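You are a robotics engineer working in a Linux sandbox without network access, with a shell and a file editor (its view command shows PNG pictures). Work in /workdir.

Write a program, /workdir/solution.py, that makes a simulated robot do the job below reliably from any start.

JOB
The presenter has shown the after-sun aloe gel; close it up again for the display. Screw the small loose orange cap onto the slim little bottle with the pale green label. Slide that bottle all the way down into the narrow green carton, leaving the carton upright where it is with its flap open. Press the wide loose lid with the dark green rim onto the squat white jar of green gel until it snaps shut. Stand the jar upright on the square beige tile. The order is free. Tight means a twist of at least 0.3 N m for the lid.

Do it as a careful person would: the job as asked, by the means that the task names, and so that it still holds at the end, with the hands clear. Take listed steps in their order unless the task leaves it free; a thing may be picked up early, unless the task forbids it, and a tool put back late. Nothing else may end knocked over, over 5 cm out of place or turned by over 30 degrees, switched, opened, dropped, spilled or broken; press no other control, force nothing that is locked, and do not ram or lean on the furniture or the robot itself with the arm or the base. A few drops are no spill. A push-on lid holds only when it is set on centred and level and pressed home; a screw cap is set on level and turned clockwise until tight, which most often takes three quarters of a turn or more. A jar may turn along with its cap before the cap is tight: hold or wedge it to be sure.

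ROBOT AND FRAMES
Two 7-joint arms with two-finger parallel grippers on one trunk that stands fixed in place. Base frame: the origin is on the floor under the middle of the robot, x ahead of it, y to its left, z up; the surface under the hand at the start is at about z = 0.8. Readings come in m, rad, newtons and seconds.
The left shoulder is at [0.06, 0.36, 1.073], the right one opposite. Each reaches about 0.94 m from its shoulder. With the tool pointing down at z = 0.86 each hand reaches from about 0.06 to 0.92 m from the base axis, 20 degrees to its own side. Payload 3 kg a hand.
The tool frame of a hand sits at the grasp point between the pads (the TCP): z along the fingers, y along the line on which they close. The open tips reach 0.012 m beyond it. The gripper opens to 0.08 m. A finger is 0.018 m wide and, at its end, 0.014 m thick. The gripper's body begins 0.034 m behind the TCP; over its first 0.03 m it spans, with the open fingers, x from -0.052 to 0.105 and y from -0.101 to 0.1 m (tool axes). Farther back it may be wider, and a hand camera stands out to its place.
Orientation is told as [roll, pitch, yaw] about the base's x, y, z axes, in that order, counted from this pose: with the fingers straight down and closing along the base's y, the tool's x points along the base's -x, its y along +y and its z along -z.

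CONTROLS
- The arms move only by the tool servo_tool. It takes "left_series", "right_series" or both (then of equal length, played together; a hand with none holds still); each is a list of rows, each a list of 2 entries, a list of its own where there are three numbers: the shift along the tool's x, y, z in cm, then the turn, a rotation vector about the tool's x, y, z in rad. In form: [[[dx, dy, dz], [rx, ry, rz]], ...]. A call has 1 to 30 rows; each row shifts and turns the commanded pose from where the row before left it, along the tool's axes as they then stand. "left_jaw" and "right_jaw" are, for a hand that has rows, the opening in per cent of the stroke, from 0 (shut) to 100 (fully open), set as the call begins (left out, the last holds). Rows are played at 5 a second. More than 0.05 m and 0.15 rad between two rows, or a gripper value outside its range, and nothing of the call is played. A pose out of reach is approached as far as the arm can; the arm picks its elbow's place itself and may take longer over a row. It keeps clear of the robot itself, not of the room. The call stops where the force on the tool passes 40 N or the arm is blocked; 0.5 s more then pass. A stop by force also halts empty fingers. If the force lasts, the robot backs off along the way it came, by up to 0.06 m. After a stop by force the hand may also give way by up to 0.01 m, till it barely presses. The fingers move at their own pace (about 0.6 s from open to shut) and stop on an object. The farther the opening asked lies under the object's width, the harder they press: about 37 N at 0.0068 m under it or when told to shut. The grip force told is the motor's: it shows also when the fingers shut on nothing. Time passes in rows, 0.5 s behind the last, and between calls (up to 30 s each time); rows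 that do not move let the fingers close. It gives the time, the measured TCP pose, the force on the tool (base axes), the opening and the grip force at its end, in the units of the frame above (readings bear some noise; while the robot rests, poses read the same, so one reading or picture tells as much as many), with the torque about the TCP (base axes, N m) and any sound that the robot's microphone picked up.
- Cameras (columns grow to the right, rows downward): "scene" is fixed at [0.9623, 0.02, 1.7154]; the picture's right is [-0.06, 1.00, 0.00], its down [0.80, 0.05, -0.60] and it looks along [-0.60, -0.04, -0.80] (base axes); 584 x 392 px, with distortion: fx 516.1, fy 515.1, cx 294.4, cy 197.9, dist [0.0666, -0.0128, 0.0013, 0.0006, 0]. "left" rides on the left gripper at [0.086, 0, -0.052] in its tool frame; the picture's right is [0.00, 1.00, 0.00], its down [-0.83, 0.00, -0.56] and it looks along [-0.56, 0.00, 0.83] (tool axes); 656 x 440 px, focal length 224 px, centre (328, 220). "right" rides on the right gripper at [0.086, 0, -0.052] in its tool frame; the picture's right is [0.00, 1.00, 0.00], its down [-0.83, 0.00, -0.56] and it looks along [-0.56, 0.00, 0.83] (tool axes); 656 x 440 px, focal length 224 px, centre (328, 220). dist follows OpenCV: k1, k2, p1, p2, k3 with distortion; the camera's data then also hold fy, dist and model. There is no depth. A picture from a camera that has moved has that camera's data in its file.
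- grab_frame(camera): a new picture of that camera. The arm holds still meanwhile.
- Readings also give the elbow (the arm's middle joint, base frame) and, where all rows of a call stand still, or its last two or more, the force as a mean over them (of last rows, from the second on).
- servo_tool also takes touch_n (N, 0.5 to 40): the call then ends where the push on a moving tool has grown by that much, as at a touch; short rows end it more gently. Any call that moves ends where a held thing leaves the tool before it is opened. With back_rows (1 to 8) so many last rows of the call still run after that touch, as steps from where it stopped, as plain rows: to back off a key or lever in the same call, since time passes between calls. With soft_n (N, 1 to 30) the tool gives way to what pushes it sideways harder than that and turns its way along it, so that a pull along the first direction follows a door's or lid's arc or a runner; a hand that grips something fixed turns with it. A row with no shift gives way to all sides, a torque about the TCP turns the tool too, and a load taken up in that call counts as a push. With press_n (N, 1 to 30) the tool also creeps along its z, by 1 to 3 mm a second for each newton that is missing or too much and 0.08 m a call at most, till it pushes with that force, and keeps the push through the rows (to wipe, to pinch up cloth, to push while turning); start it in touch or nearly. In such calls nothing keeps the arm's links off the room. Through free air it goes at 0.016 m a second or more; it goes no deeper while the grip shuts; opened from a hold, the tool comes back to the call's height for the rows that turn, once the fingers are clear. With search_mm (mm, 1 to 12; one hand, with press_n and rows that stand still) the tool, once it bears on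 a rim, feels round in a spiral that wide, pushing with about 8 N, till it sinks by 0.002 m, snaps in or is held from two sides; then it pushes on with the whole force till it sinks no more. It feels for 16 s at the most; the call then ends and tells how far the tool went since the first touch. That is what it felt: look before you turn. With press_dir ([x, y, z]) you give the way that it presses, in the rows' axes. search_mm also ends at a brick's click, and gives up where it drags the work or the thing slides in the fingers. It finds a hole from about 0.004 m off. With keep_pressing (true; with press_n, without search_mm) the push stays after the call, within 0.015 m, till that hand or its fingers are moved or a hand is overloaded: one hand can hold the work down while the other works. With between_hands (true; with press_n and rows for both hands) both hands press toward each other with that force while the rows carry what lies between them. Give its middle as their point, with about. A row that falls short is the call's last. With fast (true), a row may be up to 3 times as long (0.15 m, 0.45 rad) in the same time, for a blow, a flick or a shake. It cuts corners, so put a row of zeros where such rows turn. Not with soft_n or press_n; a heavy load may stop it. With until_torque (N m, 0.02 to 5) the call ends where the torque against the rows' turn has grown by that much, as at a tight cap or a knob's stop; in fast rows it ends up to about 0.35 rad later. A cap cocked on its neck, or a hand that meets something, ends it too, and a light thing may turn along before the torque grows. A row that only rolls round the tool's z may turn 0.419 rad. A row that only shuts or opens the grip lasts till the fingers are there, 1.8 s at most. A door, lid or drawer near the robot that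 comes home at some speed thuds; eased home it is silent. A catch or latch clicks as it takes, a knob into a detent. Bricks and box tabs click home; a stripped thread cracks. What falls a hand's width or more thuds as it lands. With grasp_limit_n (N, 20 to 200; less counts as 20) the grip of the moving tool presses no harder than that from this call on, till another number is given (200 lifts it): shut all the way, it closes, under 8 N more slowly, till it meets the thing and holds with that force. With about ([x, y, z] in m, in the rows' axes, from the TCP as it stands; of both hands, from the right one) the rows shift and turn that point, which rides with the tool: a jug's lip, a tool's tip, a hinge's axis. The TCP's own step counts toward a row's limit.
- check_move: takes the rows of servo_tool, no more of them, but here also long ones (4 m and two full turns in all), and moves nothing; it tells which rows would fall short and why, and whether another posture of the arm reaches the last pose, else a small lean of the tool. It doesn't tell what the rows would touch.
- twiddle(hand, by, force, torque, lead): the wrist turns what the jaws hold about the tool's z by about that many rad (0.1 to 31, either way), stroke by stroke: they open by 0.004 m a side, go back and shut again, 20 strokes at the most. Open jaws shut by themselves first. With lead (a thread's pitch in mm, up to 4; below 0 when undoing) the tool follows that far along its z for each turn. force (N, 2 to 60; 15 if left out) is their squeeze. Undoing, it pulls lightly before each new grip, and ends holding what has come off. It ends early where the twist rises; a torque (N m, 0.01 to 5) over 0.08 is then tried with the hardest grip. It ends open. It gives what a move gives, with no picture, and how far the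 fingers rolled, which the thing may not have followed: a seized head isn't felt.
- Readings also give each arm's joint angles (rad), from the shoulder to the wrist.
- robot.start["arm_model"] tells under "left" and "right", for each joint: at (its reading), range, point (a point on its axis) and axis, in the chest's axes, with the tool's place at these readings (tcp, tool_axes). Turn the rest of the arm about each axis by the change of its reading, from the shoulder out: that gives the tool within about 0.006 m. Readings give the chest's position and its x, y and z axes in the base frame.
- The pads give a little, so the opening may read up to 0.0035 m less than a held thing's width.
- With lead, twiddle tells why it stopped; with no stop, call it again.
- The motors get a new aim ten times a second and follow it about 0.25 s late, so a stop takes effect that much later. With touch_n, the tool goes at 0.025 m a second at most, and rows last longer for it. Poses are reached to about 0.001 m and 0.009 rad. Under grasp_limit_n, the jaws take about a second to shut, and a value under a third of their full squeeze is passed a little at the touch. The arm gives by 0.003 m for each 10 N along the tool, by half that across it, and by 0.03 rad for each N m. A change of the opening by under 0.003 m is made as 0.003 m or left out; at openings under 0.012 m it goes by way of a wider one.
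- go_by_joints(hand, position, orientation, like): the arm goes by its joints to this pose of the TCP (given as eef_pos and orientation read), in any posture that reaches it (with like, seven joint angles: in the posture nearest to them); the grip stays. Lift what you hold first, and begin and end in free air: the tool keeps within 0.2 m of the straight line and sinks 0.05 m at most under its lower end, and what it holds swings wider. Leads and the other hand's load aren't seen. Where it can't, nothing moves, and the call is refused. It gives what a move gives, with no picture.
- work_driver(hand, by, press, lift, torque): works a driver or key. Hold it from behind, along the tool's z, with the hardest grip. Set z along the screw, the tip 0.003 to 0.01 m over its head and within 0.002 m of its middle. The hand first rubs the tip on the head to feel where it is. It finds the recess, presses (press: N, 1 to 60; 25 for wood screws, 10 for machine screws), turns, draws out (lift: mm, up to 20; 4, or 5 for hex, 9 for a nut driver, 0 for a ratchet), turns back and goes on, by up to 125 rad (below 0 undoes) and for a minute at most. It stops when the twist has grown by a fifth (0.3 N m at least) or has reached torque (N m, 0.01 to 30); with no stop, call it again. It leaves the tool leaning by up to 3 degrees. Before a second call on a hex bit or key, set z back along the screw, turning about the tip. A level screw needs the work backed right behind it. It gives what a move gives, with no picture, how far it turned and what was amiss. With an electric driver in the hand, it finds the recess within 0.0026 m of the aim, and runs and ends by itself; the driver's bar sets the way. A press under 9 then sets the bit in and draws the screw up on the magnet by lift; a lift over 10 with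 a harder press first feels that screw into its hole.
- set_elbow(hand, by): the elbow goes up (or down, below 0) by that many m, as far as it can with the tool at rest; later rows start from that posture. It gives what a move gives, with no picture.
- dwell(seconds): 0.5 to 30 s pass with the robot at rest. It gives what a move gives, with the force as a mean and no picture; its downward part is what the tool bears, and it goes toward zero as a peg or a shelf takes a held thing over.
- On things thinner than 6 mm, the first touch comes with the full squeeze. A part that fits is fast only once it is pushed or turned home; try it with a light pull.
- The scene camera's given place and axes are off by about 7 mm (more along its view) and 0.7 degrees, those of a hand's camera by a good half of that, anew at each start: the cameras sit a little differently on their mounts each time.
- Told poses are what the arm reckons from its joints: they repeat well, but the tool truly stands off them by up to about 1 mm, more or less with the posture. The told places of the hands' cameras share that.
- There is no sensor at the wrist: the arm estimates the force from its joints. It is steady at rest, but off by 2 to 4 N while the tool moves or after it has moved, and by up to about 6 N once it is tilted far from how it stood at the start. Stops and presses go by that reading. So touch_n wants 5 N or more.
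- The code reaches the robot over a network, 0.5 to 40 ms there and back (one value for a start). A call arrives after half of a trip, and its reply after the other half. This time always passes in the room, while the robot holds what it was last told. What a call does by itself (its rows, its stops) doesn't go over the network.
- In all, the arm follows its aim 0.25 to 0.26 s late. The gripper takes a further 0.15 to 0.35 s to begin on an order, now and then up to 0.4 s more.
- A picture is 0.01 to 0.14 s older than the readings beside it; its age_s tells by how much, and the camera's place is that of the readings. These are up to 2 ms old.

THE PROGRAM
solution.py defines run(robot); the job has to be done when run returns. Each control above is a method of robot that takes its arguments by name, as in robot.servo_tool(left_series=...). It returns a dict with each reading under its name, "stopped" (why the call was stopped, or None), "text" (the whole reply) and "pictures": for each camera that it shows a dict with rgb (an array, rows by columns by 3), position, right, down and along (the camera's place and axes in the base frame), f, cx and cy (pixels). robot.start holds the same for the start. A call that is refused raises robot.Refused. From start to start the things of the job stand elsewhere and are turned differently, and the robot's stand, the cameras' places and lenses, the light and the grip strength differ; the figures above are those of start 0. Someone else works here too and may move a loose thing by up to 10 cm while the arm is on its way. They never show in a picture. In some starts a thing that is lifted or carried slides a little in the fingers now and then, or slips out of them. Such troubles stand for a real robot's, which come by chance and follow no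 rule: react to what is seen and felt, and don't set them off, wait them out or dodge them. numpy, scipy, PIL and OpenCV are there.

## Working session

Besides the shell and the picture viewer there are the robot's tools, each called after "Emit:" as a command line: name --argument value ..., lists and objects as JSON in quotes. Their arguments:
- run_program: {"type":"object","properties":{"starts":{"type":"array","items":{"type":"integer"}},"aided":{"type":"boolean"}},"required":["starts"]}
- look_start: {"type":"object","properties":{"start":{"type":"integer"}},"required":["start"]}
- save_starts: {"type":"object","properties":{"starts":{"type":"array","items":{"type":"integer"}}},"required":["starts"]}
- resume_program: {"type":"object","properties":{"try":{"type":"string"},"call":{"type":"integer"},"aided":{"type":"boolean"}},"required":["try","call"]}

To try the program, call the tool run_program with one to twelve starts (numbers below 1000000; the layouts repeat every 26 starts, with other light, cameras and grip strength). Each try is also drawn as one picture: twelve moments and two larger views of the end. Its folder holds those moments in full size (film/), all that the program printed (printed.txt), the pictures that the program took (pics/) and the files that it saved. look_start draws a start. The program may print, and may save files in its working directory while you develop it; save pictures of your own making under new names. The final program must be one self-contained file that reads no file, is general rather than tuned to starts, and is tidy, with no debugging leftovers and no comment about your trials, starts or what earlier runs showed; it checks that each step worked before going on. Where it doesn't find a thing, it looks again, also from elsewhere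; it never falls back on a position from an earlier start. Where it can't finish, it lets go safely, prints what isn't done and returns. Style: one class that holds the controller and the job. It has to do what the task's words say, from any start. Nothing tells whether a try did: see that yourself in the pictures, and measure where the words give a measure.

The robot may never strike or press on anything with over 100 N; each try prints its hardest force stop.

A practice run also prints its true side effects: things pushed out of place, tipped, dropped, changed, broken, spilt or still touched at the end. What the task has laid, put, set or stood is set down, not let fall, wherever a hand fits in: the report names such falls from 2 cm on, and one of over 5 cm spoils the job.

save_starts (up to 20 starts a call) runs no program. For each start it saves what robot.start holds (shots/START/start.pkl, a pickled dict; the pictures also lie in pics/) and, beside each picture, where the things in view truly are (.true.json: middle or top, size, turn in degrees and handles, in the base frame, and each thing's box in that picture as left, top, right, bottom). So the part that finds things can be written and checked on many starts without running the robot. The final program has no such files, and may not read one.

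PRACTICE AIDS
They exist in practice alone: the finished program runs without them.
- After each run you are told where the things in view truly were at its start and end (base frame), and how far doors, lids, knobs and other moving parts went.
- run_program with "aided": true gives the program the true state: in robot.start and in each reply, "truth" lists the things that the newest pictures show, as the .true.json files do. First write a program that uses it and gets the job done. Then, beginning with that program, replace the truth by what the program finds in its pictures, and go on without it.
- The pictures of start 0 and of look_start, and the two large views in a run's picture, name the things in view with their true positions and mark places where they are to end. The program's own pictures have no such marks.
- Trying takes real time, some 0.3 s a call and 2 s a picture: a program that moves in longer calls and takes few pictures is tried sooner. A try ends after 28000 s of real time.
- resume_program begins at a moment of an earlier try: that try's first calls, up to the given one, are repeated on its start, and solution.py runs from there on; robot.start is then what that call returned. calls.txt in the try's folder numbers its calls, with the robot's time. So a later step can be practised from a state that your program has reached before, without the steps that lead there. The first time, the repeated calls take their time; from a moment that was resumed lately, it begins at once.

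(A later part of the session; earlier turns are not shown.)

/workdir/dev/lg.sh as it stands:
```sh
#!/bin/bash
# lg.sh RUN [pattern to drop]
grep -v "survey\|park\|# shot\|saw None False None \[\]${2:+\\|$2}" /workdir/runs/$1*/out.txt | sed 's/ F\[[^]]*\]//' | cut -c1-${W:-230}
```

Emit:
run_program --starts '[2028,2029,2030,2031,2032,2033,2034,2035,2036,2037,2038,2039]' --aided true

```text
start 2028: the program ran to its end; ended at 197 s after 121 calls; force stops 0; side effects: none; picture: runs/026_start2028/film.png
truly, at the start (base frame, m): aloe gel bottle middle [0.443, 0.331, 0.861], turned -92.0 degrees; gel carton top [0.515, -0.185, 0.802], turned -111.0 degrees; aloe gel jar middle [0.54, 0.054, 0.825], turned -62.0 degrees; swatch tile middle [0.542, -0.335, 0.806], turned 140.0 degrees; gel carton tuck flap middle [0.569, -0.206, 0.95], turned to 19.5 degrees (shut 0.0, open 80.0); gel carton lid middle [0.552, -0.2, 0.94], turned to 170.0 degrees (shut 0.0, open 170.0); lid middle [0.43, 0.28, 0.808], turned -90.0 degrees; gel carton middle [0.515, -0.185, 0.868], turned -111.0 degrees; pink shuttlecock middle [0.718, -0.116, 0.821], turned -41.0 degrees; lid middle [0.6, -0.04, 0.805], turned -90.0 degrees; blue shuttlecock middle [0.705, -0.218, 0.821], turned 25.0 degrees; face mask sachet middle [0.77, 0.202, 0.802]; blue badminton racket middle [0.811, 0.334, 0.814], turned 110.0 degrees; face mask box lid middle [0.954, -0.055, 1.005], turned to -0.0 degrees (shut 0.0, open 170.0); face mask sachet middle [0.798, 0.01, 0.807]; face mask sachet middle [0.762, 0.085, 0.804]
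truly, at the end (base frame, m): gel carton top [0.515, -0.185, 0.802], turned -112.0 degrees; aloe gel jar middle [0.543, -0.336, 0.837], turned -140.0 degrees; swatch tile middle [0.542, -0.335, 0.806], turned 140.0 degrees; water mist bottle trigger middle [0.53, -0.619, 0.98], turned to -0.0 degrees (shut 0.0, open 20.0); water mist bottle middle [0.53, -0.65, 0.912], turned -90.0 degrees; makeup brush middle [0.37, -0.58, 0.816], turned -70.0 degrees
truly, parts that move: gel carton tuck flap turns from 0 (shut) to 80 (open) degrees: 19.5 at the start, 19.5 to 19.6 on the way, 19.6 at the end; gel carton lid turns from 0 (shut) to 170 (open) degrees: 170 at the start, 170 to 170 on the way, 170 at the end; face mask box lid turns from 0 (shut) to 170 (open) degrees: -0 at the start, -0 to -0 on the way, -0 at the end; water mist bottle trigger turns from 0 (shut) to 20 (open) degrees: -0 at the start, -0 to -0 on the way, -0 at the end

start 2029: the program ran to its end; ended at 200 s after 123 calls; force stops 0; side effects: none; picture: runs/026_start2029/film.png
truly, at the start (base frame, m): aloe gel bottle middle [0.438, 0.263, 0.861], turned 27.0 degrees; gel carton top [0.527, 0.11, 0.802], turned -2.0 degrees; aloe gel jar middle [0.568, 0.254, 0.825], turned 178.0 degrees; swatch tile middle [0.452, -0.205, 0.806], turned -11.0 degrees; gel carton lid middle [0.529, 0.15, 0.94], turned to 170.0 degrees (shut 0.0, open 170.0); gel carton tuck flap middle [0.529, 0.168, 0.95], turned to 19.5 degrees (shut 0.0, open 80.0); gel carton middle [0.527, 0.11, 0.868], turned -2.0 degrees; lid middle [0.65, 0.01, 0.805], turned -90.0 degrees; lid middle [0.48, 0.33, 0.808], turned -90.0 degrees; pink shuttlecock middle [0.768, -0.066, 0.821], turned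 -41.0 degrees; blue shuttlecock middle [0.755, -0.168, 0.821], turned 25.0 degrees; blue badminton racket middle [0.861, 0.384, 0.814], turned 110.0 degrees; face mask sachet middle [0.812, 0.135, 0.804]; face mask sachet middle [0.848, 0.06, 0.807]; face mask sachet middle [0.82, 0.252, 0.802]; face mask sachet middle [0.85, 0.06, 0.802]
truly, at the end (base frame, m): aloe gel bottle middle [0.531, 0.117, 0.863], turned -114.0 degrees; gel carton top [0.528, 0.115, 0.802], turned -3.0 degrees; aloe gel jar middle [0.454, -0.206, 0.837], turned -135.0 degrees; swatch tile middle [0.452, -0.205, 0.806], turned -11.0 degrees; water mist bottle trigger middle [0.58, -0.569, 0.98], turned to -0.0 degrees (shut 0.0, open 20.0); makeup brush middle [0.42, -0.53, 0.816], turned -70.0 degrees; water mist bottle middle [0.58, -0.6, 0.912], turned -90.0 degrees
truly, parts that move: gel carton lid turns from 0 (shut) to 170 (open) degrees: 170 at the start, 170 to 170 on the way, 170 at the end; gel carton tuck flap turns from 0 (shut) to 80 (open) degrees: 19.5 at the start, 19.5 to 19.7 on the way, 19.7 at the end; water mist bottle trigger turns from 0 (shut) to 20 (open) degrees: -0 at the start, -0 to -0 on the way, -0 at the end; face mask box lid turns from 0 (shut) to 170 (open) degrees: -0 at the start, -0 to -0 on the way, -0 at the end

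start 2030: the program ran to its end; ended at 204 s after 125 calls; force stops 0; side effects: none; picture: runs/026_start2030/film.png
truly, at the start (base frame, m): aloe gel bottle middle [0.348, -0.008, 0.861], turned -176.0 degrees; gel carton top [0.395, 0.246, 0.802], turned -26.0 degrees; aloe gel jar middle [0.526, 0.191, 0.825], turned 179.0 degrees; swatch tile middle [0.4, -0.232, 0.806], turned 174.0 degrees; gel carton tuck flap middle [0.42, 0.298, 0.95], turned to 19.5 degrees (shut 0.0, open 80.0); gel carton lid middle [0.413, 0.282, 0.94], turned to 170.0 degrees (shut 0.0, open 170.0); gel carton middle [0.395, 0.246, 0.868], turned -26.0 degrees; lid middle [0.43, 0.33, 0.808], turned -90.0 degrees; lid middle [0.6, 0.01, 0.805], turned -90.0 degrees; blue shuttlecock middle [0.705, -0.168, 0.821], turned 25.0 degrees; pink shuttlecock middle [0.718, -0.066, 0.821], turned -41.0 degrees; blue badminton racket middle [0.811, 0.384, 0.814], turned 110.0 degrees; face mask sachet middle [0.77, 0.252, 0.802]; face mask sachet middle [0.835, 0.222, 0.814]; face mask sachet middle [0.762, 0.135, 0.804]; diving mask middle [0.767, -0.336, 0.85], turned -90.0 degrees
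truly, at the end (base frame, m): gel carton top [0.395, 0.246, 0.802], turned -26.0 degrees; aloe gel jar middle [0.402, -0.232, 0.837], turned 80.0 degrees; swatch tile middle [0.4, -0.232, 0.806], turned 174.0 degrees; water mist bottle trigger middle [0.53, -0.569, 0.98], turned to -0.0 degrees (shut 0.0, open 20.0); gel carton tuck flap middle [0.42, 0.298, 0.95], turned to 19.5 degrees (shut 0.0, open 80.0); water mist bottle middle [0.53, -0.6, 0.912], turned -90.0 degrees; gel carton lid middle [0.413, 0.282, 0.94], turned to 170.0 degrees (shut 0.0, open 170.0); makeup brush middle [0.37, -0.53, 0.816], turned -70.0 degrees; lid middle [0.4, 0.241, 0.919], turned 69.0 degrees
truly, parts that move: gel carton tuck flap turns from 0 (shut) to 80 (open) degrees: 19.5 at the start, 19.5 to 19.5 on the way, 19.5 at the end; gel carton lid turns from 0 (shut) to 170 (open) degrees: 170 at the start, 170 to 170 on the way, 170 at the end; body mask box lid turns from 0 (shut) to 170 (open) degrees: -0 at the start, -0 to -0 on the way, -0 at the end; water mist bottle trigger turns from 0 (shut) to 20 (open) degrees: -0 at the start, -0 to -0 on the way, -0 at the end; face mask box lid turns from 0 (shut) to 170 (open) degrees: -0 at the start, -0 to -0 on the way, -0 at the end

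start 2031: the program ran to its end; ended at 181 s after 117 calls; force stops 0; side effects: none; picture: runs/026_start2031/film.png
truly, at the start (base frame, m): aloe gel bottle middle [0.499, 0.115, 0.861], turned -162.0 degrees; gel carton top [0.34, -0.241, 0.802], turned 134.0 degrees; aloe gel jar middle [0.432, 0.134, 0.825], turned 93.0 degrees; swatch tile middle [0.466, -0.046, 0.806], turned -178.0 degrees; lid middle [0.43, 0.28, 0.808], turned -90.0 degrees; blue shuttlecock middle [0.705, -0.218, 0.821], turned 25.0 degrees; pink shuttlecock middle [0.718, -0.116, 0.821], turned -41.0 degrees; lid middle [0.6, -0.04, 0.805], turned -90.0 degrees; gel carton lid middle [0.311, -0.269, 0.94], turned to 170.0 degrees (shut 0.0, open 170.0); gel carton tuck flap middle [0.299, -0.281, 0.95], turned to 19.5 degrees (shut 0.0, open 80.0); face mask box lid middle [0.954, -0.055, 1.005], turned to -0.0 degrees (shut 0.0, open 170.0); diving mask middle [0.767, -0.386, 0.85], turned -90.0 degrees; gel carton middle [0.34, -0.241, 0.868], turned 134.0 degrees; face mask sachet middle [0.798, 0.01, 0.807]; snorkel middle [0.786, -0.396, 0.824], turned -90.0 degrees; face mask sachet middle [0.8, 0.01, 0.802]
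truly, at the end (base frame, m): gel carton top [0.34, -0.242, 0.802], turned 135.0 degrees; aloe gel jar middle [0.468, -0.047, 0.837], turned 88.0 degrees; swatch tile middle [0.466, -0.046, 0.806], turned -178.0 degrees; water mist bottle trigger middle [0.53, -0.619, 0.98], turned to -0.0 degrees (shut 0.0, open 20.0); gel carton tuck flap middle [0.299, -0.282, 0.95], turned to 19.6 degrees (shut 0.0, open 80.0); water mist bottle middle [0.53, -0.65, 0.912], turned -90.0 degrees; gel carton lid middle [0.312, -0.27, 0.94], turned to 170.0 degrees (shut 0.0, open 170.0); makeup brush middle [0.37, -0.58, 0.816], turned -70.0 degrees; lid middle [0.345, -0.245, 0.919], turned -91.0 degrees
truly, parts that move: gel carton lid turns from 0 (shut) to 170 (open) degrees: 170 at the start, 170 to 170 on the way, 170 at the end; gel carton tuck flap turns from 0 (shut) to 80 (open) degrees: 19.5 at the start, 19.5 to 19.6 on the way, 19.6 at the end; face mask box lid turns from 0 (shut) to 170 (open) degrees: -0 at the start, -0 to -0 on the way, -0 at the end; water mist bottle trigger turns from 0 (shut) to 20 (open) degrees: -0 at the start, -0 to -0 on the way, -0 at the end; body mask box lid turns from 0 (shut) to 170 (open) degrees: -0 at the start, -0 to -0 on the way, -0 at the end

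start 2032: the program ran to its end; ended at 204 s after 124 calls; force stops 0; side effects: none; picture: runs/026_start2032/film.png
truly, at the start (base frame, m): aloe gel bottle middle [0.512, 0.186, 0.861], turned 9.0 degrees; gel carton top [0.583, -0.171, 0.802], turned 152.0 degrees; aloe gel jar middle [0.646, -0.004, 0.825], turned -166.0 degrees; swatch tile middle [0.589, -0.365, 0.806], turned 58.0 degrees; gel carton tuck flap middle [0.556, -0.222, 0.95], turned to 19.5 degrees (shut 0.0, open 80.0); gel carton lid middle [0.564, -0.207, 0.94], turned to 170.0 degrees (shut 0.0, open 170.0); gel carton middle [0.583, -0.171, 0.868], turned 152.0 degrees; lid middle [0.63, 0.18, 0.808], turned -90.0 degrees; lid middle [0.8, -0.14, 0.805], turned -90.0 degrees; blue shuttlecock middle [0.904, -0.318, 0.821], turned 25.0 degrees; pink shuttlecock middle [0.918, -0.216, 0.821], turned -41.0 degrees
truly, at the end (base frame, m): gel carton top [0.583, -0.17, 0.802], turned 152.0 degrees; aloe gel jar middle [0.59, -0.365, 0.837], turned 172.0 degrees; swatch tile middle [0.589, -0.365, 0.806], turned 58.0 degrees
truly, parts that move: gel carton tuck flap turns from 0 (shut) to 80 (open) degrees: 19.5 at the start, 19.5 to 19.5 on the way, 19.5 at the end; gel carton lid turns from 0 (shut) to 170 (open) degrees: 170 at the start, 170 to 170 on the way, 170 at the end; water mist bottle trigger turns from 0 (shut) to 20 (open) degrees: -0 at the start, -0 to -0 on the way, -0 at the end

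start 2033: the program ran to its end; ended at 190 s after 121 calls; force stops 0; side effects: none; picture: runs/026_start2033/film.png
truly, at the start (base frame, m): aloe gel bottle middle [0.518, 0.049, 0.861], turned 116.0 degrees; gel carton top [0.379, -0.056, 0.802], turned -178.0 degrees; aloe gel jar middle [0.626, 0.346, 0.825], turned -117.0 degrees; swatch tile middle [0.445, -0.227, 0.806], turned 40.0 degrees; gel carton tuck flap middle [0.381, -0.114, 0.95], turned to 19.5 degrees (shut 0.0, open 80.0); gel carton lid middle [0.38, -0.096, 0.94], turned to 170.0 degrees (shut 0.0, open 170.0); blue shuttlecock middle [0.755, -0.218, 0.821], turned 25.0 degrees; pink shuttlecock middle [0.768, -0.116, 0.821], turned -41.0 degrees; lid middle [0.65, -0.04, 0.805], turned -90.0 degrees; lid middle [0.48, 0.28, 0.808], turned -90.0 degrees; gel carton middle [0.379, -0.056, 0.868], turned -178.0 degrees; diving mask middle [0.817, -0.385, 0.85], turned -90.0 degrees; snorkel middle [0.836, -0.396, 0.824], turned -90.0 degrees; face mask box lid middle [1.004, -0.055, 1.005], turned to -0.0 degrees (shut 0.0, open 170.0); face mask sachet middle [0.848, 0.01, 0.807]; face mask sachet middle [0.85, 0.01, 0.802]
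truly, at the end (base frame, m): gel carton top [0.381, -0.055, 0.802], turned -179.0 degrees; aloe gel jar middle [0.448, -0.227, 0.837], turned -162.0 degrees; swatch tile middle [0.445, -0.227, 0.806], turned 40.0 degrees; water mist bottle trigger middle [0.58, -0.619, 0.98], turned to -0.0 degrees (shut 0.0, open 20.0); makeup brush middle [0.42, -0.58, 0.816], turned -70.0 degrees; water mist bottle middle [0.58, -0.65, 0.912], turned -90.0 degrees
truly, parts that move: gel carton tuck flap turns from 0 (shut) to 80 (open) degrees: 19.5 at the start, 19.5 to 19.5 on the way, 19.5 at the end; gel carton lid turns from 0 (shut) to 170 (open) degrees: 170 at the start, 170 to 170 on the way, 170 at the end; face mask box lid turns from 0 (shut) to 170 (open) degrees: -0 at the start, -0 to -0 on the way, -0 at the end; water mist bottle trigger turns from 0 (shut) to 20 (open) degrees: -0 at the start, -0 to -0 on the way, -0 at the end

start 2034: the program ran to its end; ended at 183 s after 113 calls; force stops 0; side effects: none; picture: runs/026_start2034/film.png
truly, at the start (base frame, m): aloe gel bottle middle [0.558, 0.324, 0.861], turned -131.0 degrees; gel carton top [0.464, 0.083, 0.802], turned -39.0 degrees; aloe gel jar middle [0.437, -0.029, 0.825], turned -38.0 degrees; swatch tile middle [0.479, -0.346, 0.806], turned -173.0 degrees; pink shuttlecock middle [0.718, -0.116, 0.821], turned -41.0 degrees; lid middle [0.6, -0.04, 0.805], turned -90.0 degrees; blue shuttlecock middle [0.705, -0.218, 0.821], turned 25.0 degrees; gel carton tuck flap middle [0.5, 0.128, 0.95], turned to 19.5 degrees (shut 0.0, open 80.0); gel carton lid middle [0.489, 0.114, 0.94], turned to 170.0 degrees (shut 0.0, open 170.0); gel carton middle [0.464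, 0.083, 0.868], turned -39.0 degrees; face mask sachet middle [0.798, 0.01, 0.807]; face mask sachet middle [0.8, 0.01, 0.802]; face mask box lid middle [0.954, -0.055, 1.005], turned to -0.0 degrees (shut 0.0, open 170.0); face mask sachet middle [0.762, 0.085, 0.804]; lid middle [0.43, 0.28, 0.808], turned -90.0 degrees; face mask box middle [0.954, -0.055, 0.902], turned -89.0 degrees
truly, at the end (base frame, m): aloe gel bottle middle [0.465, 0.081, 0.863], turned 127.0 degrees; gel carton top [0.464, 0.083, 0.802], turned -39.0 degrees; aloe gel jar middle [0.48, -0.345, 0.837], turned -77.0 degrees; swatch tile middle [0.479, -0.346, 0.806], turned -173.0 degrees; water mist bottle trigger middle [0.53, -0.619, 0.98], turned to -0.0 degrees (shut 0.0, open 20.0); water mist bottle middle [0.53, -0.65, 0.912], turned -90.0 degrees; makeup brush middle [0.37, -0.58, 0.816], turned -70.0 degrees; lid middle [0.48, -0.345, 0.86], turned -118.0 degrees
truly, parts that move: gel carton tuck flap turns from 0 (shut) to 80 (open) degrees: 19.5 at the start, 19.5 to 19.6 on the way, 19.6 at the end; gel carton lid turns from 0 (shut) to 170 (open) degrees: 170 at the start, 170 to 170 on the way, 170 at the end; face mask box lid turns from 0 (shut) to 170 (open) degrees: -0 at the start, -0 to -0 on the way, -0 at the end; water mist bottle trigger turns from 0 (shut) to 20 (open) degrees: -0 at the start, -0 to -0 on the way, -0 at the end; body mask box lid turns from 0 (shut) to 170 (open) degrees: -0 at the start, -0 to -0 on the way, -0 at the end

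start 2035: the program ran to its end; ended at 193 s after 122 calls; force stops 0; side effects: none; picture: runs/026_start2035/film.png
truly, at the start (base frame, m): aloe gel bottle middle [0.427, 0.18, 0.861], turned -95.0 degrees; aloe gel jar middle [0.497, -0.015, 0.825], turned 115.0 degrees; swatch tile middle [0.451, -0.254, 0.806], turned 50.0 degrees; gel carton tuck flap middle [0.397, 0.119, 0.95], turned to 19.5 degrees (shut 0.0, open 80.0); gel carton lid middle [0.39, 0.103, 0.94], turned to 170.0 degrees (shut 0.0, open 170.0); lid middle [0.43, 0.28, 0.808], turned -90.0 degrees; blue shuttlecock middle [0.705, -0.218, 0.821], turned 25.0 degrees; lid middle [0.6, -0.04, 0.805], turned -90.0 degrees; pink shuttlecock middle [0.718, -0.116, 0.821], turned -41.0 degrees; gel carton middle [0.375, 0.066, 0.868], turned -22.0 degrees; face mask sachet middle [0.77, 0.202, 0.802]; blue badminton racket middle [0.811, 0.334, 0.814], turned 110.0 degrees; diving mask middle [0.767, -0.386, 0.85], turned -90.0 degrees; face mask box lid middle [0.954, -0.055, 1.005], turned to -0.0 degrees (shut 0.0, open 170.0); face mask sachet middle [0.798, 0.01, 0.807]; face mask sachet middle [0.8, 0.01, 0.802]
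truly, at the end (base frame, m): aloe gel bottle middle [0.37, 0.067, 0.863], turned 165.0 degrees; gel carton top [0.375, 0.066, 0.802], turned -23.0 degrees; aloe gel jar middle [0.454, -0.254, 0.837], turned 91.0 degrees; swatch tile middle [0.451, -0.254, 0.806], turned 50.0 degrees; water mist bottle trigger middle [0.53, -0.619, 0.98], turned to -0.0 degrees (shut 0.0, open 20.0); water mist bottle middle [0.53, -0.65, 0.912], turned -90.0 degrees; makeup brush middle [0.37, -0.58, 0.816], turned -70.0 degrees
truly, parts that move: gel carton tuck flap turns from 0 (shut) to 80 (open) degrees: 19.5 at the start, 19.5 to 19.6 on the way, 19.6 at the end; gel carton lid turns from 0 (shut) to 170 (open) degrees: 170 at the start, 170 to 170 on the way, 170 at the end; face mask box lid turns from 0 (shut) to 170 (open) degrees: -0 at the start, -0 to -0 on the way, -0 at the end; water mist bottle trigger turns from 0 (shut) to 20 (open) degrees: -0 at the start, -0 to -0 on the way, -0 at the end; body mask box lid turns from 0 (shut) to 170 (open) degrees: -0 at the start, -0 to -0 on the way, -0 at the end

start 2036: the program ran to its end; ended at 206 s after 129 calls; force stops 0; side effects: none; picture: runs/026_start2036/film.png
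truly, at the start (base frame, m): aloe gel bottle middle [0.445, -0.084, 0.861], turned -64.0 degrees; gel carton top [0.415, 0.065, 0.802], turned 174.0 degrees; aloe gel jar middle [0.431, 0.153, 0.825], turned 28.0 degrees; swatch tile middle [0.597, -0.199, 0.806], turned -24.0 degrees; lid middle [0.48, 0.28, 0.808], turned -90.0 degrees; gel carton lid middle [0.411, 0.025, 0.94], turned to 170.0 degrees (shut 0.0, open 170.0); gel carton middle [0.415, 0.065, 0.868], turned 174.0 degrees; gel carton tuck flap middle [0.409, 0.008, 0.95], turned to 19.5 degrees (shut 0.0, open 80.0); face mask sachet middle [0.82, 0.202, 0.802]; blue shuttlecock middle [0.755, -0.218, 0.821], turned 25.0 degrees; blue badminton racket middle [0.861, 0.334, 0.814], turned 110.0 degrees; lid middle [0.65, -0.04, 0.805], turned -90.0 degrees; pink shuttlecock middle [0.768, -0.116, 0.821], turned -41.0 degrees; face mask sachet middle [0.812, 0.085, 0.804]; face mask sachet middle [0.885, 0.172, 0.814]; diving mask middle [0.817, -0.386, 0.85], turned -90.0 degrees
truly, at the end (base frame, m): aloe gel bottle middle [0.412, 0.063, 0.863], turned -150.0 degrees; gel carton top [0.415, 0.064, 0.802], turned 174.0 degrees; aloe gel jar middle [0.597, -0.201, 0.837], turned 0.0 degrees; swatch tile middle [0.597, -0.199, 0.806], turned -24.0 degrees; water mist bottle trigger middle [0.58, -0.619, 0.98], turned to -0.0 degrees (shut 0.0, open 20.0); makeup brush middle [0.42, -0.58, 0.816], turned -70.0 degrees; water mist bottle middle [0.58, -0.65, 0.912], turned -90.0 degrees
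truly, parts that move: gel carton lid turns from 0 (shut) to 170 (open) degrees: 170 at the start, 170 to 170 on the way, 170 at the end; gel carton tuck flap turns from 0 (shut) to 80 (open) degrees: 19.5 at the start, 19.5 to 19.6 on the way, 19.6 at the end; body mask box lid turns from 0 (shut) to 170 (open) degrees: -0 at the start, -0 to -0 on the way, -0 at the end; water mist bottle trigger turns from 0 (shut) to 20 (open) degrees: -0 at the start, -0 to -0 on the way, -0 at the end; face mask box lid turns from 0 (shut) to 170 (open) degrees: -0 at the start, -0 to -0 on the way, -0 at the end

start 2037: the program ran to its end; ended at 262 s after 162 calls; force stops 1, the hardest at 40 N; side effects: none; picture: runs/026_start2037/film.png
truly, at the start (base frame, m): aloe gel bottle middle [0.53, 0.058, 0.861], turned 23.0 degrees; gel carton top [0.491, 0.218, 0.802], turned -120.0 degrees; aloe gel jar middle [0.57, 0.13, 0.825], turned 96.0 degrees; swatch tile middle [0.549, -0.299, 0.806], turned 111.0 degrees; gel carton tuck flap middle [0.541, 0.189, 0.95], turned to 19.5 degrees (shut 0.0, open 80.0); gel carton lid middle [0.526, 0.198, 0.94], turned to 170.0 degrees (shut 0.0, open 170.0); gel carton middle [0.491, 0.218, 0.868], turned -120.0 degrees; lid middle [0.6, -0.04, 0.805], turned -90.0 degrees; lid middle [0.43, 0.28, 0.808], turned -90.0 degrees; pink shuttlecock middle [0.718, -0.116, 0.821], turned -41.0 degrees; blue shuttlecock middle [0.705, -0.218, 0.821], turned 25.0 degrees; face mask sachet middle [0.798, 0.01, 0.807]; face mask sachet middle [0.8, 0.01, 0.802]; face mask sachet middle [0.77, 0.202, 0.802]; face mask box lid middle [0.954, -0.055, 1.005], turned to -0.0 degrees (shut 0.0, open 170.0); face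 mask sachet middle [0.762, 0.085, 0.804]
truly, at the end (base frame, m): aloe gel jar middle [0.55, -0.299, 0.837], turned 79.0 degrees; swatch tile middle [0.549, -0.299, 0.806], turned 111.0 degrees; water mist bottle trigger middle [0.53, -0.619, 0.98], turned to -0.0 degrees (shut 0.0, open 20.0); water mist bottle middle [0.53, -0.65, 0.912], turned -90.0 degrees; makeup brush middle [0.37, -0.58, 0.816], turned -70.0 degrees
truly, parts that move: gel carton tuck flap turns from 0 (shut) to 80 (open) degrees: 19.5 at the start, 19.5 to 19.6 on the way, 19.6 at the end; gel carton lid turns from 0 (shut) to 170 (open) degrees: 170 at the start, 170 to 170 on the way, 170 at the end; face mask box lid turns from 0 (shut) to 170 (open) degrees: -0 at the start, -0 to -0 on the way, -0 at the end; water mist bottle trigger turns from 0 (shut) to 20 (open) degrees: -0 at the start, -0 to -0 on the way, -0 at the end; body mask box lid turns from 0 (shut) to 170 (open) degrees: -0 at the start, -0 to -0 on the way, -0 at the end

start 2038: the program ran to its end; ended at 177 s after 106 calls; force stops 0; side effects: none; picture: runs/026_start2038/film.png
truly, at the start (base frame, m): aloe gel bottle middle [0.582, 0.23, 0.861], turned -16.0 degrees; gel carton top [0.422, -0.04, 0.802], turned -154.0 degrees; aloe gel jar middle [0.382, 0.137, 0.825], turned -136.0 degrees; swatch tile middle [0.472, -0.147, 0.806], turned -84.0 degrees; gel carton tuck flap middle [0.447, -0.092, 0.95], turned to 19.5 degrees (shut 0.0, open 80.0); gel carton lid middle [0.44, -0.076, 0.94], turned to 170.0 degrees (shut 0.0, open 170.0); gel carton middle [0.422, -0.04, 0.868], turned -154.0 degrees; lid middle [0.6, 0.01, 0.805], turned -90.0 degrees; blue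 shuttlecock middle [0.705, -0.168, 0.821], turned 25.0 degrees; pink shuttlecock middle [0.718, -0.066, 0.821], turned -41.0 degrees; lid middle [0.43, 0.33, 0.808], turned -90.0 degrees; diving mask middle [0.767, -0.335, 0.85], turned -90.0 degrees; face mask sachet middle [0.798, 0.06, 0.807]; face mask sachet middle [0.8, 0.06, 0.802]; face mask sachet middle [0.762, 0.135, 0.804]; snorkel middle [0.786, -0.346, 0.824], turned -90.0 degrees
truly, at the end (base frame, m): aloe gel bottle middle [0.423, -0.036, 0.863], turned -124.0 degrees; gel carton top [0.422, -0.04, 0.802], turned -153.0 degrees; aloe gel jar middle [0.463, -0.157, 0.837], turned -116.0 degrees; swatch tile middle [0.472, -0.147, 0.806], turned -84.0 degrees; water mist bottle trigger middle [0.53, -0.569, 0.98], turned to -0.0 degrees (shut 0.0, open 20.0); water mist bottle middle [0.53, -0.6, 0.912], turned -90.0 degrees; makeup brush middle [0.37, -0.53, 0.816], turned -70.0 degrees
truly, parts that move: gel carton tuck flap turns from 0 (shut) to 80 (open) degrees: 19.5 at the start, 19.5 to 19.6 on the way, 19.6 at the end; gel carton lid turns from 0 (shut) to 170 (open) degrees: 170 at the start, 170 to 170 on the way, 170 at the end; body mask box lid turns from 0 (shut) to 170 (open) degrees: -0 at the start, -0 to -0 on the way, -0 at the end; water mist bottle trigger turns from 0 (shut) to 20 (open) degrees: -0 at the start, -0 to -0 on the way, -0 at the end; face mask box lid turns from 0 (shut) to 170 (open) degrees: -0 at the start, -0 to -0 on the way, -0 at the end

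start 2039: the program ran to its end; ended at 658 s after 337 calls; force stops 0; side effects: gel box was pushed out of place; picture: runs/026_start2039/film.png
truly, at the start (base frame, m): aloe gel bottle middle [0.454, 0.102, 0.861], turned 104.0 degrees; gel carton top [0.413, 0.043, 0.802], turned -74.0 degrees; aloe gel jar middle [0.532, 0.264, 0.825], turned 165.0 degrees; swatch tile middle [0.342, -0.066, 0.806], turned -174.0 degrees; gel carton tuck flap middle [0.469, 0.058, 0.95], turned to 19.5 degrees (shut 0.0, open 80.0); gel carton lid middle [0.452, 0.054, 0.94], turned to 170.0 degrees (shut 0.0, open 170.0); pink shuttlecock middle [0.668, -0.116, 0.821], turned -41.0 degrees; face mask box lid middle [0.904, -0.055, 1.005], turned to -0.0 degrees (shut 0.0, open 170.0); lid middle [0.55, -0.04, 0.805], turned -90.0 degrees; blue shuttlecock middle [0.655, -0.218, 0.821], turned 25.0 degrees; gel carton middle [0.413, 0.043, 0.868], turned -74.0 degrees; face mask sachet middle [0.748, 0.01, 0.807]; face mask sachet middle [0.75, 0.01, 0.802]; face mask box middle [0.904, -0.055, 0.902], turned -89.0 degrees; face mask sachet middle [0.712, 0.085, 0.804]; body mask box lid middle [0.904, 0.124, 1.005], turned to -0.0 degrees (shut 0.0, open 170.0)
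truly, at the end (base frame, m): aloe gel bottle middle [0.447, 0.058, 0.815], turned 83.0 degrees; gel carton top [0.407, 0.1, 0.802], turned -92.0 degrees; aloe gel jar middle [0.343, -0.063, 0.837], turned 121.0 degrees; swatch tile middle [0.342, -0.066, 0.806], turned -173.0 degrees; water mist bottle trigger middle [0.48, -0.619, 0.98], turned to -0.0 degrees (shut 0.0, open 20.0); water mist bottle middle [0.48, -0.65, 0.912], turned -90.0 degrees; makeup brush middle [0.32, -0.58, 0.816], turned -70.0 degrees
truly, parts that move: gel carton tuck flap turns from 0 (shut) to 80 (open) degrees: 19.5 at the start, 19.5 to 19.6 on the way, 19.6 at the end; gel carton lid turns from 0 (shut) to 170 (open) degrees: 170 at the start, 170 to 170 on the way, 170 at the end; face mask box lid turns from 0 (shut) to 170 (open) degrees: -0 at the start, -0 to -0 on the way, -0 at the end; body mask box lid turns from 0 (shut) to 170 (open) degrees: -0 at the start, -0 to -0 on the way, -0 at the end; water mist bottle trigger turns from 0 (shut) to 20 (open) degrees: -0 at the start, -0 to -0 on the way, -0 at the end
Setback: the capped bottle slipped out of the left hand
Setback: the capped bottle is not where it was
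Setback: the capped bottle is not where it was
Setback: the capped bottle is not where it was
Setback: the capped bottle is not where it was
Setback: the capped bottle is not where it was
Setback: the capped bottle is not where it was
Setback: the capped bottle is not where it was
Setback: the capped bottle is not where it was
Setback: the capped bottle is not where it was
Not done: the bottle is not capped and in its carton
```

```bash
cd /workdir/dev; W=250 ./lg.sh 026_start2039 | sed -n '1,95p'
```

```text
  # found {'carton': (0.89, [-0.5, 0.1, 0.0], 0.0), 'bottle': (0.82, [-0.5, 0.1, 0.0], 0.0), 'jar': (0.99, [-0.2, 0.7, -0.5], 0.0), 'lid': (0.98, [-0.6, 0.4, 0.0], 0.0), 'cap': (0.98, [-1.0, 0.6, 0.0], 0.0), 'tile': (0.87, [-1.2, 2.2, 0.0], 0.0)} mis
15 t29 pick/jaws l [0.3285,0.5583,1.2006][-0.002,0.004,0.005] Tz0.06/0.25 o0.044 g0.1    
16 t33 approach/travel l [0.4579,0.1343,0.9958][-0.004,-0.452,-1.712] Tz-0.05/0.41 o0.044 g0.2    
  # saw bottle True (0.87, [0.2, 0.6, 0.0]) []
18 t35 approach/travel l [0.4559,0.1192,0.96][0.004,-0.45,-1.712] Tz0.01/0.32 o0.044 g0.0    
  # saw bottle True (0.86, [0.3, 0.7, 0.0]) []
20 t37 bring/pick l [0.4555,0.1106,0.9406][0.0,-0.449,-1.714] Tz-0.04/0.33 o0.044 g0.1    
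21 t38 pick/touch l [0.4544,0.1024,0.9241][0.0,-0.449,-1.712] Tz-0.02/0.29 o0.044 g0.0    
22 t40 pick/jaws l [0.4545,0.1024,0.9241][0.002,-0.448,-1.714] Tz-0.02/0.29 o0.0172 g37.3    
23 t41 bring/pick l [0.4556,0.1139,0.9462][0.0,-0.449,-1.712] Tz-0.09/0.31 o0.017 g38.4    bottle[0.455,0.113,0.883]y98t0
24 t42 bring/pick l [0.458,0.1283,0.9784][0.0,-0.449,-1.712] Tz-0.11/0.36 o0.017 g37.3    bottle[0.458,0.128,0.915]y98t0
  # held bottle 0.84 [-5.330e-02 -4.000e-04 -1.121e-01 -2.600e-03  4.403e-01  0.000e+00] [-0.3, 0.2, 0.2]
26 t49 put/travel l [0.4793,-0.2012,0.9543][-0.005,-0.438,-0.318] Tz-0.27/0.18 o0.017 g37.9    bottle[0.479,-0.202,0.891]y178t1
27 t51 put/touch l [0.4797,-0.1995,0.9243][-0.003,-0.438,-0.319] Tz-0.06/0.18 o0.017 g38.0  TOUCH  bottle[0.479,-0.2,0.861]y178t1
28 t53 release/jaws l [0.4797,-0.1996,0.9243][-0.002,-0.438,-0.319] Tz-0.06/0.18 o0.044 g0.1    bottle[0.478,-0.2,0.861]y178t0
29 t54 bring/put l [0.4592,-0.193,0.9684][-0.002,-0.438,-0.318] Tz-0.15/0.09 o0.044 g0.1    
30 t54 pick/jaws l [0.4591,-0.1927,0.9697][-0.002,-0.438,-0.318] Tz-0.23/0.08 o0.044 g0.0    
31 t58 approach/travel l [0.3784,0.2798,1.0025][0.003,-0.003,-0.328] Tz-0.01/0.22 o0.044 g0.1    
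32 t58 approach/travel l [0.3787,0.281,1.001][0.005,0.0,-0.328] Tz0.01/0.25 o0.044 g0.1    
  # saw cap True (1.0, [-0.4, -0.0, 0.0]) []
34 t60 approach/travel l [0.3796,0.2799,0.8545][-0.003,0.002,-0.333] Tz0.15/0.19 o0.044 g0.1    
  # saw cap True (0.98, [0.4, -0.2, 0.0]) []
36 t62 take/pick l [0.3806,0.2801,0.8322][-0.002,0.002,-0.333] Tz-0.09/0.28 o0.044 g0.2    
37 t63 pick/touch l [0.3808,0.2803,0.8139][-0.002,0.002,-0.333] Tz0.0/0.25 o0.044 g0.0    
38 t64 pick/jaws l [0.3808,0.2802,0.8138][-0.002,0.002,-0.333] Tz-0.01/0.24 o0.0226 g37.5    
39 t65 take/pick l [0.3802,0.2802,0.8392][-0.002,0.002,-0.333] Tz-0.12/0.24 o0.0226 g37.7    cap[0.38,0.28,0.834]y-90t0
40 t66 take/pick l [0.3802,0.2797,0.8739][0.0,-0.004,-0.334] Tz0.01/0.21 o0.0224 g37.8    cap[0.38,0.28,0.869]y-90t0
  # held cap 0.84 [-0.0005 -0.     -0.0136  0.0003 -0.0028  0.    ] [-0.2, -0.2, -0.7]
42 t74 approach/travel l [0.4796,-0.1994,0.9623][-0.002,-0.002,0.684] Tz-0.15/0.1 o0.0224 g37.9    cap[0.479,-0.2,0.957]y-35t0
  # held cap 1.0 [-0.0009  0.0001 -0.0131  0.0001 -0.0042  0.    ] [-0.2, 0.1, 0.2]
  # saw bottle True (0.89, [0.1, 0.7, 0.0]) []
44 t75 screw_cap_on/set_on l [0.4786,-0.1994,0.9387][0.002,0.007,0.682] Tz-0.03/0.11 o0.0224 g38.5    cap[0.478,-0.2,0.933]y-35t0
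45 t77 set_on/touch l [0.4793,-0.1995,0.9258][0.0,0.007,0.691] Tz-0.07/0.1 o0.0224 g38.1  TOUCH  bottle[0.478,-0.2,0.861]y179t0 cap[0.479,-0.2,0.921]y-35t0
46 t78 pack_bottle/screw_cap_on l [0.4794,-0.1998,0.9258][0.0,0.007,0.691] Tz-0.06/0.1 o0.0224 g38.1    bottle[0.478,-0.201,0.861]y179t0
47 t84 screw_cap_on/screw l [0.4779,-0.2013,0.9239][0.002,0.012,-2.826] Tz-0.12/0.18 o0.0224 g37.9    bottle[0.479,-0.201,0.861]y154t1 cap[0.478,-0.201,0.919]y124t1
48 t87 screw_cap_on/screw l [0.4781,-0.2005,0.9231][0.0,0.005,2.173] Tz0.09/0.21 o0.0224 g38.3    bottle[0.478,-0.202,0.861]y146t0 cap[0.478,-0.201,0.918]y50t0
49 t89 pack_bottle/screw_cap_on l [0.4776,-0.1994,0.9598][-0.002,0.0,2.173] Tz-0.03/0.2 o0.0224 g38.4    bottle[0.478,-0.2,0.898]y146t0 cap[0.478,-0.2,0.954]y50t0
  # held capped bottle 0.69 [-6.00e-04 -1.00e-04 -1.22e-01 -9.00e-04 -9.60e-03  0.00e+00] [0.4, -0.3, 1.8]
52 t96 tighten_cap/travel l [0.5429,-0.0669,1.0845][0.002,0.007,-0.035] Tz0.01/0.36 o0.0224 g38.2    bottle[0.542,-0.067,1.022]y19t0 cap[0.542,-0.067,1.079]y-77t0
53 t98 tighten_cap/travel l [0.5513,-0.0496,1.1014][0.0,0.005,0.511] Tz0.03/0.36 o0.0224 g37.7    bottle[0.55,-0.05,1.039]y50t0 cap[0.551,-0.05,1.096]y-45t0
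  # held capped bottle 0.74 [-0.001   0.0002 -0.1219  0.0019 -0.0074  0.    ] [-0.2, -0.4, 1.5]
55 t99 pack_bottle/tighten_cap l [0.5514,-0.0496,1.102][0.0,0.005,0.52] Tz-0.07/0.38 o0.0224 g37.8    bottle[0.55,-0.05,1.04]y51t0 cap[0.551,-0.05,1.097]y-45t0
56 t100 tighten_cap/jaws r [0.3318,-0.561,1.1977][0.005,0.005,0.005] Tz0.37/-0.06 o0.08 g0.1    
57 t105 pack_bottle/tighten_cap r [0.5505,-0.1996,1.1779][0.042,-1.457,1.539] Tz0.08/0.02 o0.08 g0.2 ('E',[0.177,-0.6631,1.107],[1.69,-1.52,-1.34,2.36,-0.14,0.7,-1.23])   bottle[0.551,-0.05,1.04]y51t0 cap[0.551,-0.05,1.096]y-45t0
58 t106 pack_bottle/tighten_cap r [0.5487,-0.1202,1.0297][0.01,-1.45,1.56] Tz0.08/-0.12 o0.08 g0.1 ('E',[0.228,-0.6398,1.086],[1.86,-1.51,-1.64,2.43,-0.1,0.43,-1.52])   
59 t108 pack_bottle/tighten_cap r [0.5503,-0.0502,1.0296][0.017,-1.45,1.553] Tz0.2/-0.11 o0.08 g0.2 ('E',[0.2789,-0.602,1.0869],[2.05,-1.51,-1.65,2.39,-0.11,0.27,-1.5])   
60 t109 tighten_cap/jaws r [0.5504,-0.0502,1.0295][0.021,-1.449,1.55] Tz0.16/-0.08 o0.0284 g38.1 ('E',[0.2789,-0.602,1.0869],[2.05,-1.51,-1.65,2.39,-0.11,0.27,-1.5])   bottle[0.55,-0.05,1.04]y51t1 cap[0.551,-0.05,1.096]y-45t1
61 t110 twist/screw l [0.5518,-0.0497,1.1015][-0.004,0.009,0.295] Tz0.29/-0.04 o0.0224 g38.3    bottle[0.55,-0.05,1.039]y47t1 cap[0.551,-0.05,1.096]y-58t1
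62 t111 twist/screw l [0.5515,-0.0492,1.1015][-0.007,0.005,0.069] Tz0.41/-0.3 o0.0224 g38.2    bottle[0.55,-0.05,1.039]y45t1 cap[0.551,-0.05,1.096]y-71t1
63 t112 twist/screw l [0.5513,-0.0495,1.1015][-0.004,0.009,-0.163] Tz0.57/-0.38 o0.0226 g37.7    bottle[0.55,-0.05,1.04]y43t0 cap[0.55,-0.05,1.096]y-82t0
64 t113 twist/screw l [0.5516,-0.0501,1.1015][-0.003,0.007,-0.403] Tz0.39/-0.14 o0.0226 g37.1    bottle[0.549,-0.05,1.04]y43t0 cap[0.55,-0.05,1.096]y-81t0
65 t114 twist/screw l [0.5519,-0.0511,1.1014][-0.003,0.004,-0.623] Tz0.48/-0.35 o0.0226 g38.1    bottle[0.549,-0.05,1.04]y42t0 cap[0.549,-0.049,1.096]y-82t0
66 t115 twist/screw l [0.5514,-0.0515,1.1014][-0.003,0.002,-0.862] Tz0.31/0.04 o0.0226 g38.0    cap[0.549,-0.049,1.096]y-82t1
67 t116 twist/screw l [0.5518,-0.0519,1.1014][-0.006,0.001,-1.082] Tz0.5/-0.22 o0.0226 g37.8    bottle[0.549,-0.049,1.04]y42t1 cap[0.549,-0.048,1.096]y-83t1
68 t117 twist/screw l [0.5505,-0.0511,1.1013][0.0,0.0,-1.314] Tz0.34/-0.09 o0.0226 g38.5    bottle[0.55,-0.05,1.04]y42t1 cap[0.55,-0.049,1.096]y-82t1
69 t118 twist/screw l [0.55,-0.0525,1.1014][-0.002,-0.002,-1.543] Tz0.4/-0.12 o0.0226 g38.4    bottle[0.549,-0.049,1.04]y42t1 cap[0.55,-0.048,1.096]y-83t1
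70 t119 twist/screw l [0.5493,-0.0522,1.1014][0.0,0.005,-1.782] Tz0.31/-0.14 o0.0226 g38.1    bottle[0.55,-0.049,1.04]y42t1 cap[0.55,-0.048,1.096]y-82t1
71 t119 twist/screw l [0.5496,-0.0524,1.1012][-0.002,0.004,-1.768] Tz-0.02/0.13 o0.0226 g37.6    cap[0.55,-0.048,1.096]y-81t1
72 t120 tighten_cap/jaws l [0.5497,-0.0517,1.1018][-0.002,0.005,-1.751] Tz0.0/0.35 o0.0436 g0.1    bottle[0.549,-0.049,1.04]y43t2 cap[0.548,-0.047,1.096]y-80t2
73 t121 pack_bottle/tighten_cap l [0.5497,-0.0516,1.1091][-0.002,0.004,-1.751] Tz-0.06/0.36 o0.0436 g0.0    
74 t123 tighten_cap/jaws l [0.5492,-0.0515,1.1093][-0.003,0.005,-1.749] Tz-0.04/0.27 o0.0224 g37.5    bottle[0.55,-0.05,1.04]y43t2 cap[0.55,-0.048,1.096]y-80t2
75 t124 tighten_cap/jaws r [0.5494,-0.0498,1.0296][0.036,-1.45,1.532] Tz0.21/-0.02 o0.0796 g0.0 ('E',[0.279,-0.602,1.0872],[2.05,-1.51,-1.65,2.39,-0.11,0.27,-1.5])   bottle[0.551,-0.05,1.039]y43t2
76 t126 pack_bottle/tighten_cap r [0.5502,-0.2003,1.1798][0.042,-1.45,1.529] Tz0.14/-0.02 o0.0796 g0.0 ('E',[0.1682,-0.6621,1.136],[1.66,-1.43,-1.33,2.37,-0.01,0.68,-1.31])   bottle[0.55,-0.05,1.039]y43t2
78 t132 approach/travel l [0.4942,-0.0132,1.1214][0.005,-0.004,-1.129] Tz-0.11/0.26 o0.0 g29.5  stopped in row 5 (left hand): the held thing left the tool; the commanded pose is now the measured one thud,thud bottle[0.446,0.05,0.815]y-97t90 tile[0.34
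  # SETBACK RuntimeError: the capped bottle slipped out of the left hand
  # found {'carton': (0.89, [-0.2, 0.2, 0.0], 0.0), 'capped bottle': (0.91, [-0.5, 1.2, 0.0], 1.6), 'jar': (0.98, [-0.3, 0.3, -0.5], 0.0), 'lid': (0.97, [-0.4, 0.2, 0.0], 0.0), 'tile': (0.88, [-1.2, 1.9, 0.0], 0.0)} missing [] 2017
92 t163 pick/jaws l [0.3302,0.5594,1.2007][0.0,0.005,-0.002] Tz0.04/0.37 o0.08 g0.1    
93 t168 approach/travel l [0.5504,-0.0392,1.0001][0.0,-0.002,-1.642] Tz0.03/0.27 o0.08 g0.2    
  # saw lid True (0.99, [0.4, 1.1, 0.0]) []
95 t170 approach/travel l [0.5501,-0.0394,0.8548][0.0,-0.002,-1.642] Tz0.02/0.26 o0.08 g0.1    
  # saw lid True (0.95, [0.4, 0.4, 0.0]) []
97 t172 take/pick l [0.5492,-0.0407,0.8317][-0.003,0.0,-1.649] Tz-0.03/0.27 o0.08 g0.0    
98 t174 pick/touch l [0.5499,-0.0397,0.8144][-0.003,0.0,-1.641] Tz0.08/0.26 o0.08 g0.0    
99 t175 pick/jaws l [0.5499,-0.0397,0.8144][-0.003,0.0,-1.642] Tz0.06/0.25 o0.0708 g38.1    
100 t176 take/pick l [0.5507,-0.04,0.8398][-0.003,0.0,-1.641] Tz-0.17/0.24 o0.0708 g37.6    lid[0.55,-0.041,0.83]y-90t0
101 t177 take/pick l [0.5502,-0.04,0.8739][-0.003,0.0,-1.641] Tz-0.15/0.2 o0.0708 g38.6    lid[0.55,-0.04,0.864]y-90t0
  # held lid 1.01 [ 0.0004  0.     -0.0145  0.0035  0.0028  0.    ] [0.2, -0.4, 0.4]
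103 t182 approach/travel l [0.5327,0.2643,0.9274][0.005,0.0,-1.167] Tz0.04/0.22 o0.0708 g38.1    lid[0.533,0.264,0.918]y-63t0
  # held lid 1.0 [ 0.0004  0.0001 -0.0145  0.0037  0.0021  0.    ] [-0.1, -0.1, -0.1]
  # saw jar True (0.96, [-0.7, 0.2, -0.5]) []
105 t184 shut_jar/set_on l [0.532,0.2644,0.8682][-0.004,0.002,-1.161] Tz-0.03/0.29 o0.0708 g38.0    lid[0.532,0.264,0.859]y-62t0
106 t186 set_on/touch l [0.5318,0.2647,0.8589][-0.004,0.002,-1.161] Tz0.02/0.29 o0.0708 g38.1  TOUCH  lid[0.532,0.264,0.849]y-62t0
107 t186 stand_jar/shut_jar l [0.5322,0.2646,0.8587][-0.002,0.0,-1.161] Tz-0.02/0.29 o0.0708 g38.2    
108 t187 stand_jar/shut_jar l [0.5319,0.2644,0.8577][-0.002,0.0,-1.161] Tz-0.06/0.3 o0.0708 g37.4   snap jar[0.532,0.264,0.824]y165t0 lid[0.532,0.264,0.848]y-62t0
109 t189 stand_jar/shut_jar l [0.5314,0.2647,0.8831][-0.004,-0.007,-1.161] Tz-0.04/0.29 o0.0708 g38.0    jar[0.531,0.264,0.85]y165t0 lid[0.531,0.264,0.873]y-62t0
110 t194 approach/travel l [0.3411,-0.0639,0.9789][0.003,0.002,-1.945] Tz0.03/0.38 o0.0708 g38.4    jar[0.341,-0.064,0.946]y120t0 lid[0.341,-0.064,0.969]y-107t0
  # held shut jar 0.97 [ 0.0002  0.0002 -0.0585  0.0027  0.0038  0.    ] [0.2, -0.2, -1.1]
  # saw tile True (0.9, [1.0, 3.5, 0.0]) []
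112 t196 put/travel l [0.3427,-0.0628,0.9005][0.0,-0.01,-1.943] Tz0.02/0.39 o0.0708 g37.8    jar[0.342,-0.064,0.867]y120t1 lid[0.342,-0.063,0.891]y-107t1
113 t199 put/touch l [0.3428,-0.0631,0.87][-0.002,-0.002,-1.937] Tz0.03/0.43 o0.0708 g37.7  TOUCH  jar[0.342,-0.063,0.837]y121t0 lid[0.342,-0.064,0.86]y-107t0
114 t200 release/jaws l [0.3428,-0.0631,0.8699][-0.002,-0.002,-1.937] Tz0.01/0.43 o0.08 g0.1    jar[0.343,-0.063,0.837]y121t0 lid[0.343,-0.063,0.86]y-107t0
115 t201 stand_jar/put l [0.3423,-0.0621,0.9195][-0.002,-0.002,-1.937] Tz-0.05/0.49 o0.08 g0.1    
118 t207 pick/jaws l [0.3303,0.5596,1.1994][0.002,-0.004,-0.002] Tz0.04/0.11 o0.044 g0.1    
119 t213 approach/travel l [0.5692,0.044,0.9979][0.002,-0.452,3.019] Tz0.16/0.08 o0.044 g0.0    
  # saw capped bottle True (0.53, [3.1, 0.3, 0.0]) []
```

```bash
cd /workdir/dev; grep -n "stop\|40 N\|force" /workdir/runs/026_start2037/out.txt | cut -c1-330; grep -h "SETBACK\|MOVED" /workdir/runs/026_start20{28,29,30,31,32,33,34,35,36,37,38}/out.txt | cut -c1-200
```

```text
54:45 t77 put/touch r [0.4993,-0.1603,0.8138][0.002,0.002,0.338] F[-1.1,-0.1,2.7] Tz0.07/-0.08 o0.0227 g34.7  stopped in row 10 (right hand): the force on the tool passed its limit at 40 N (the readings are from after the stop); t  cap[0.499,-0.161,0.808]y-32t0
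```

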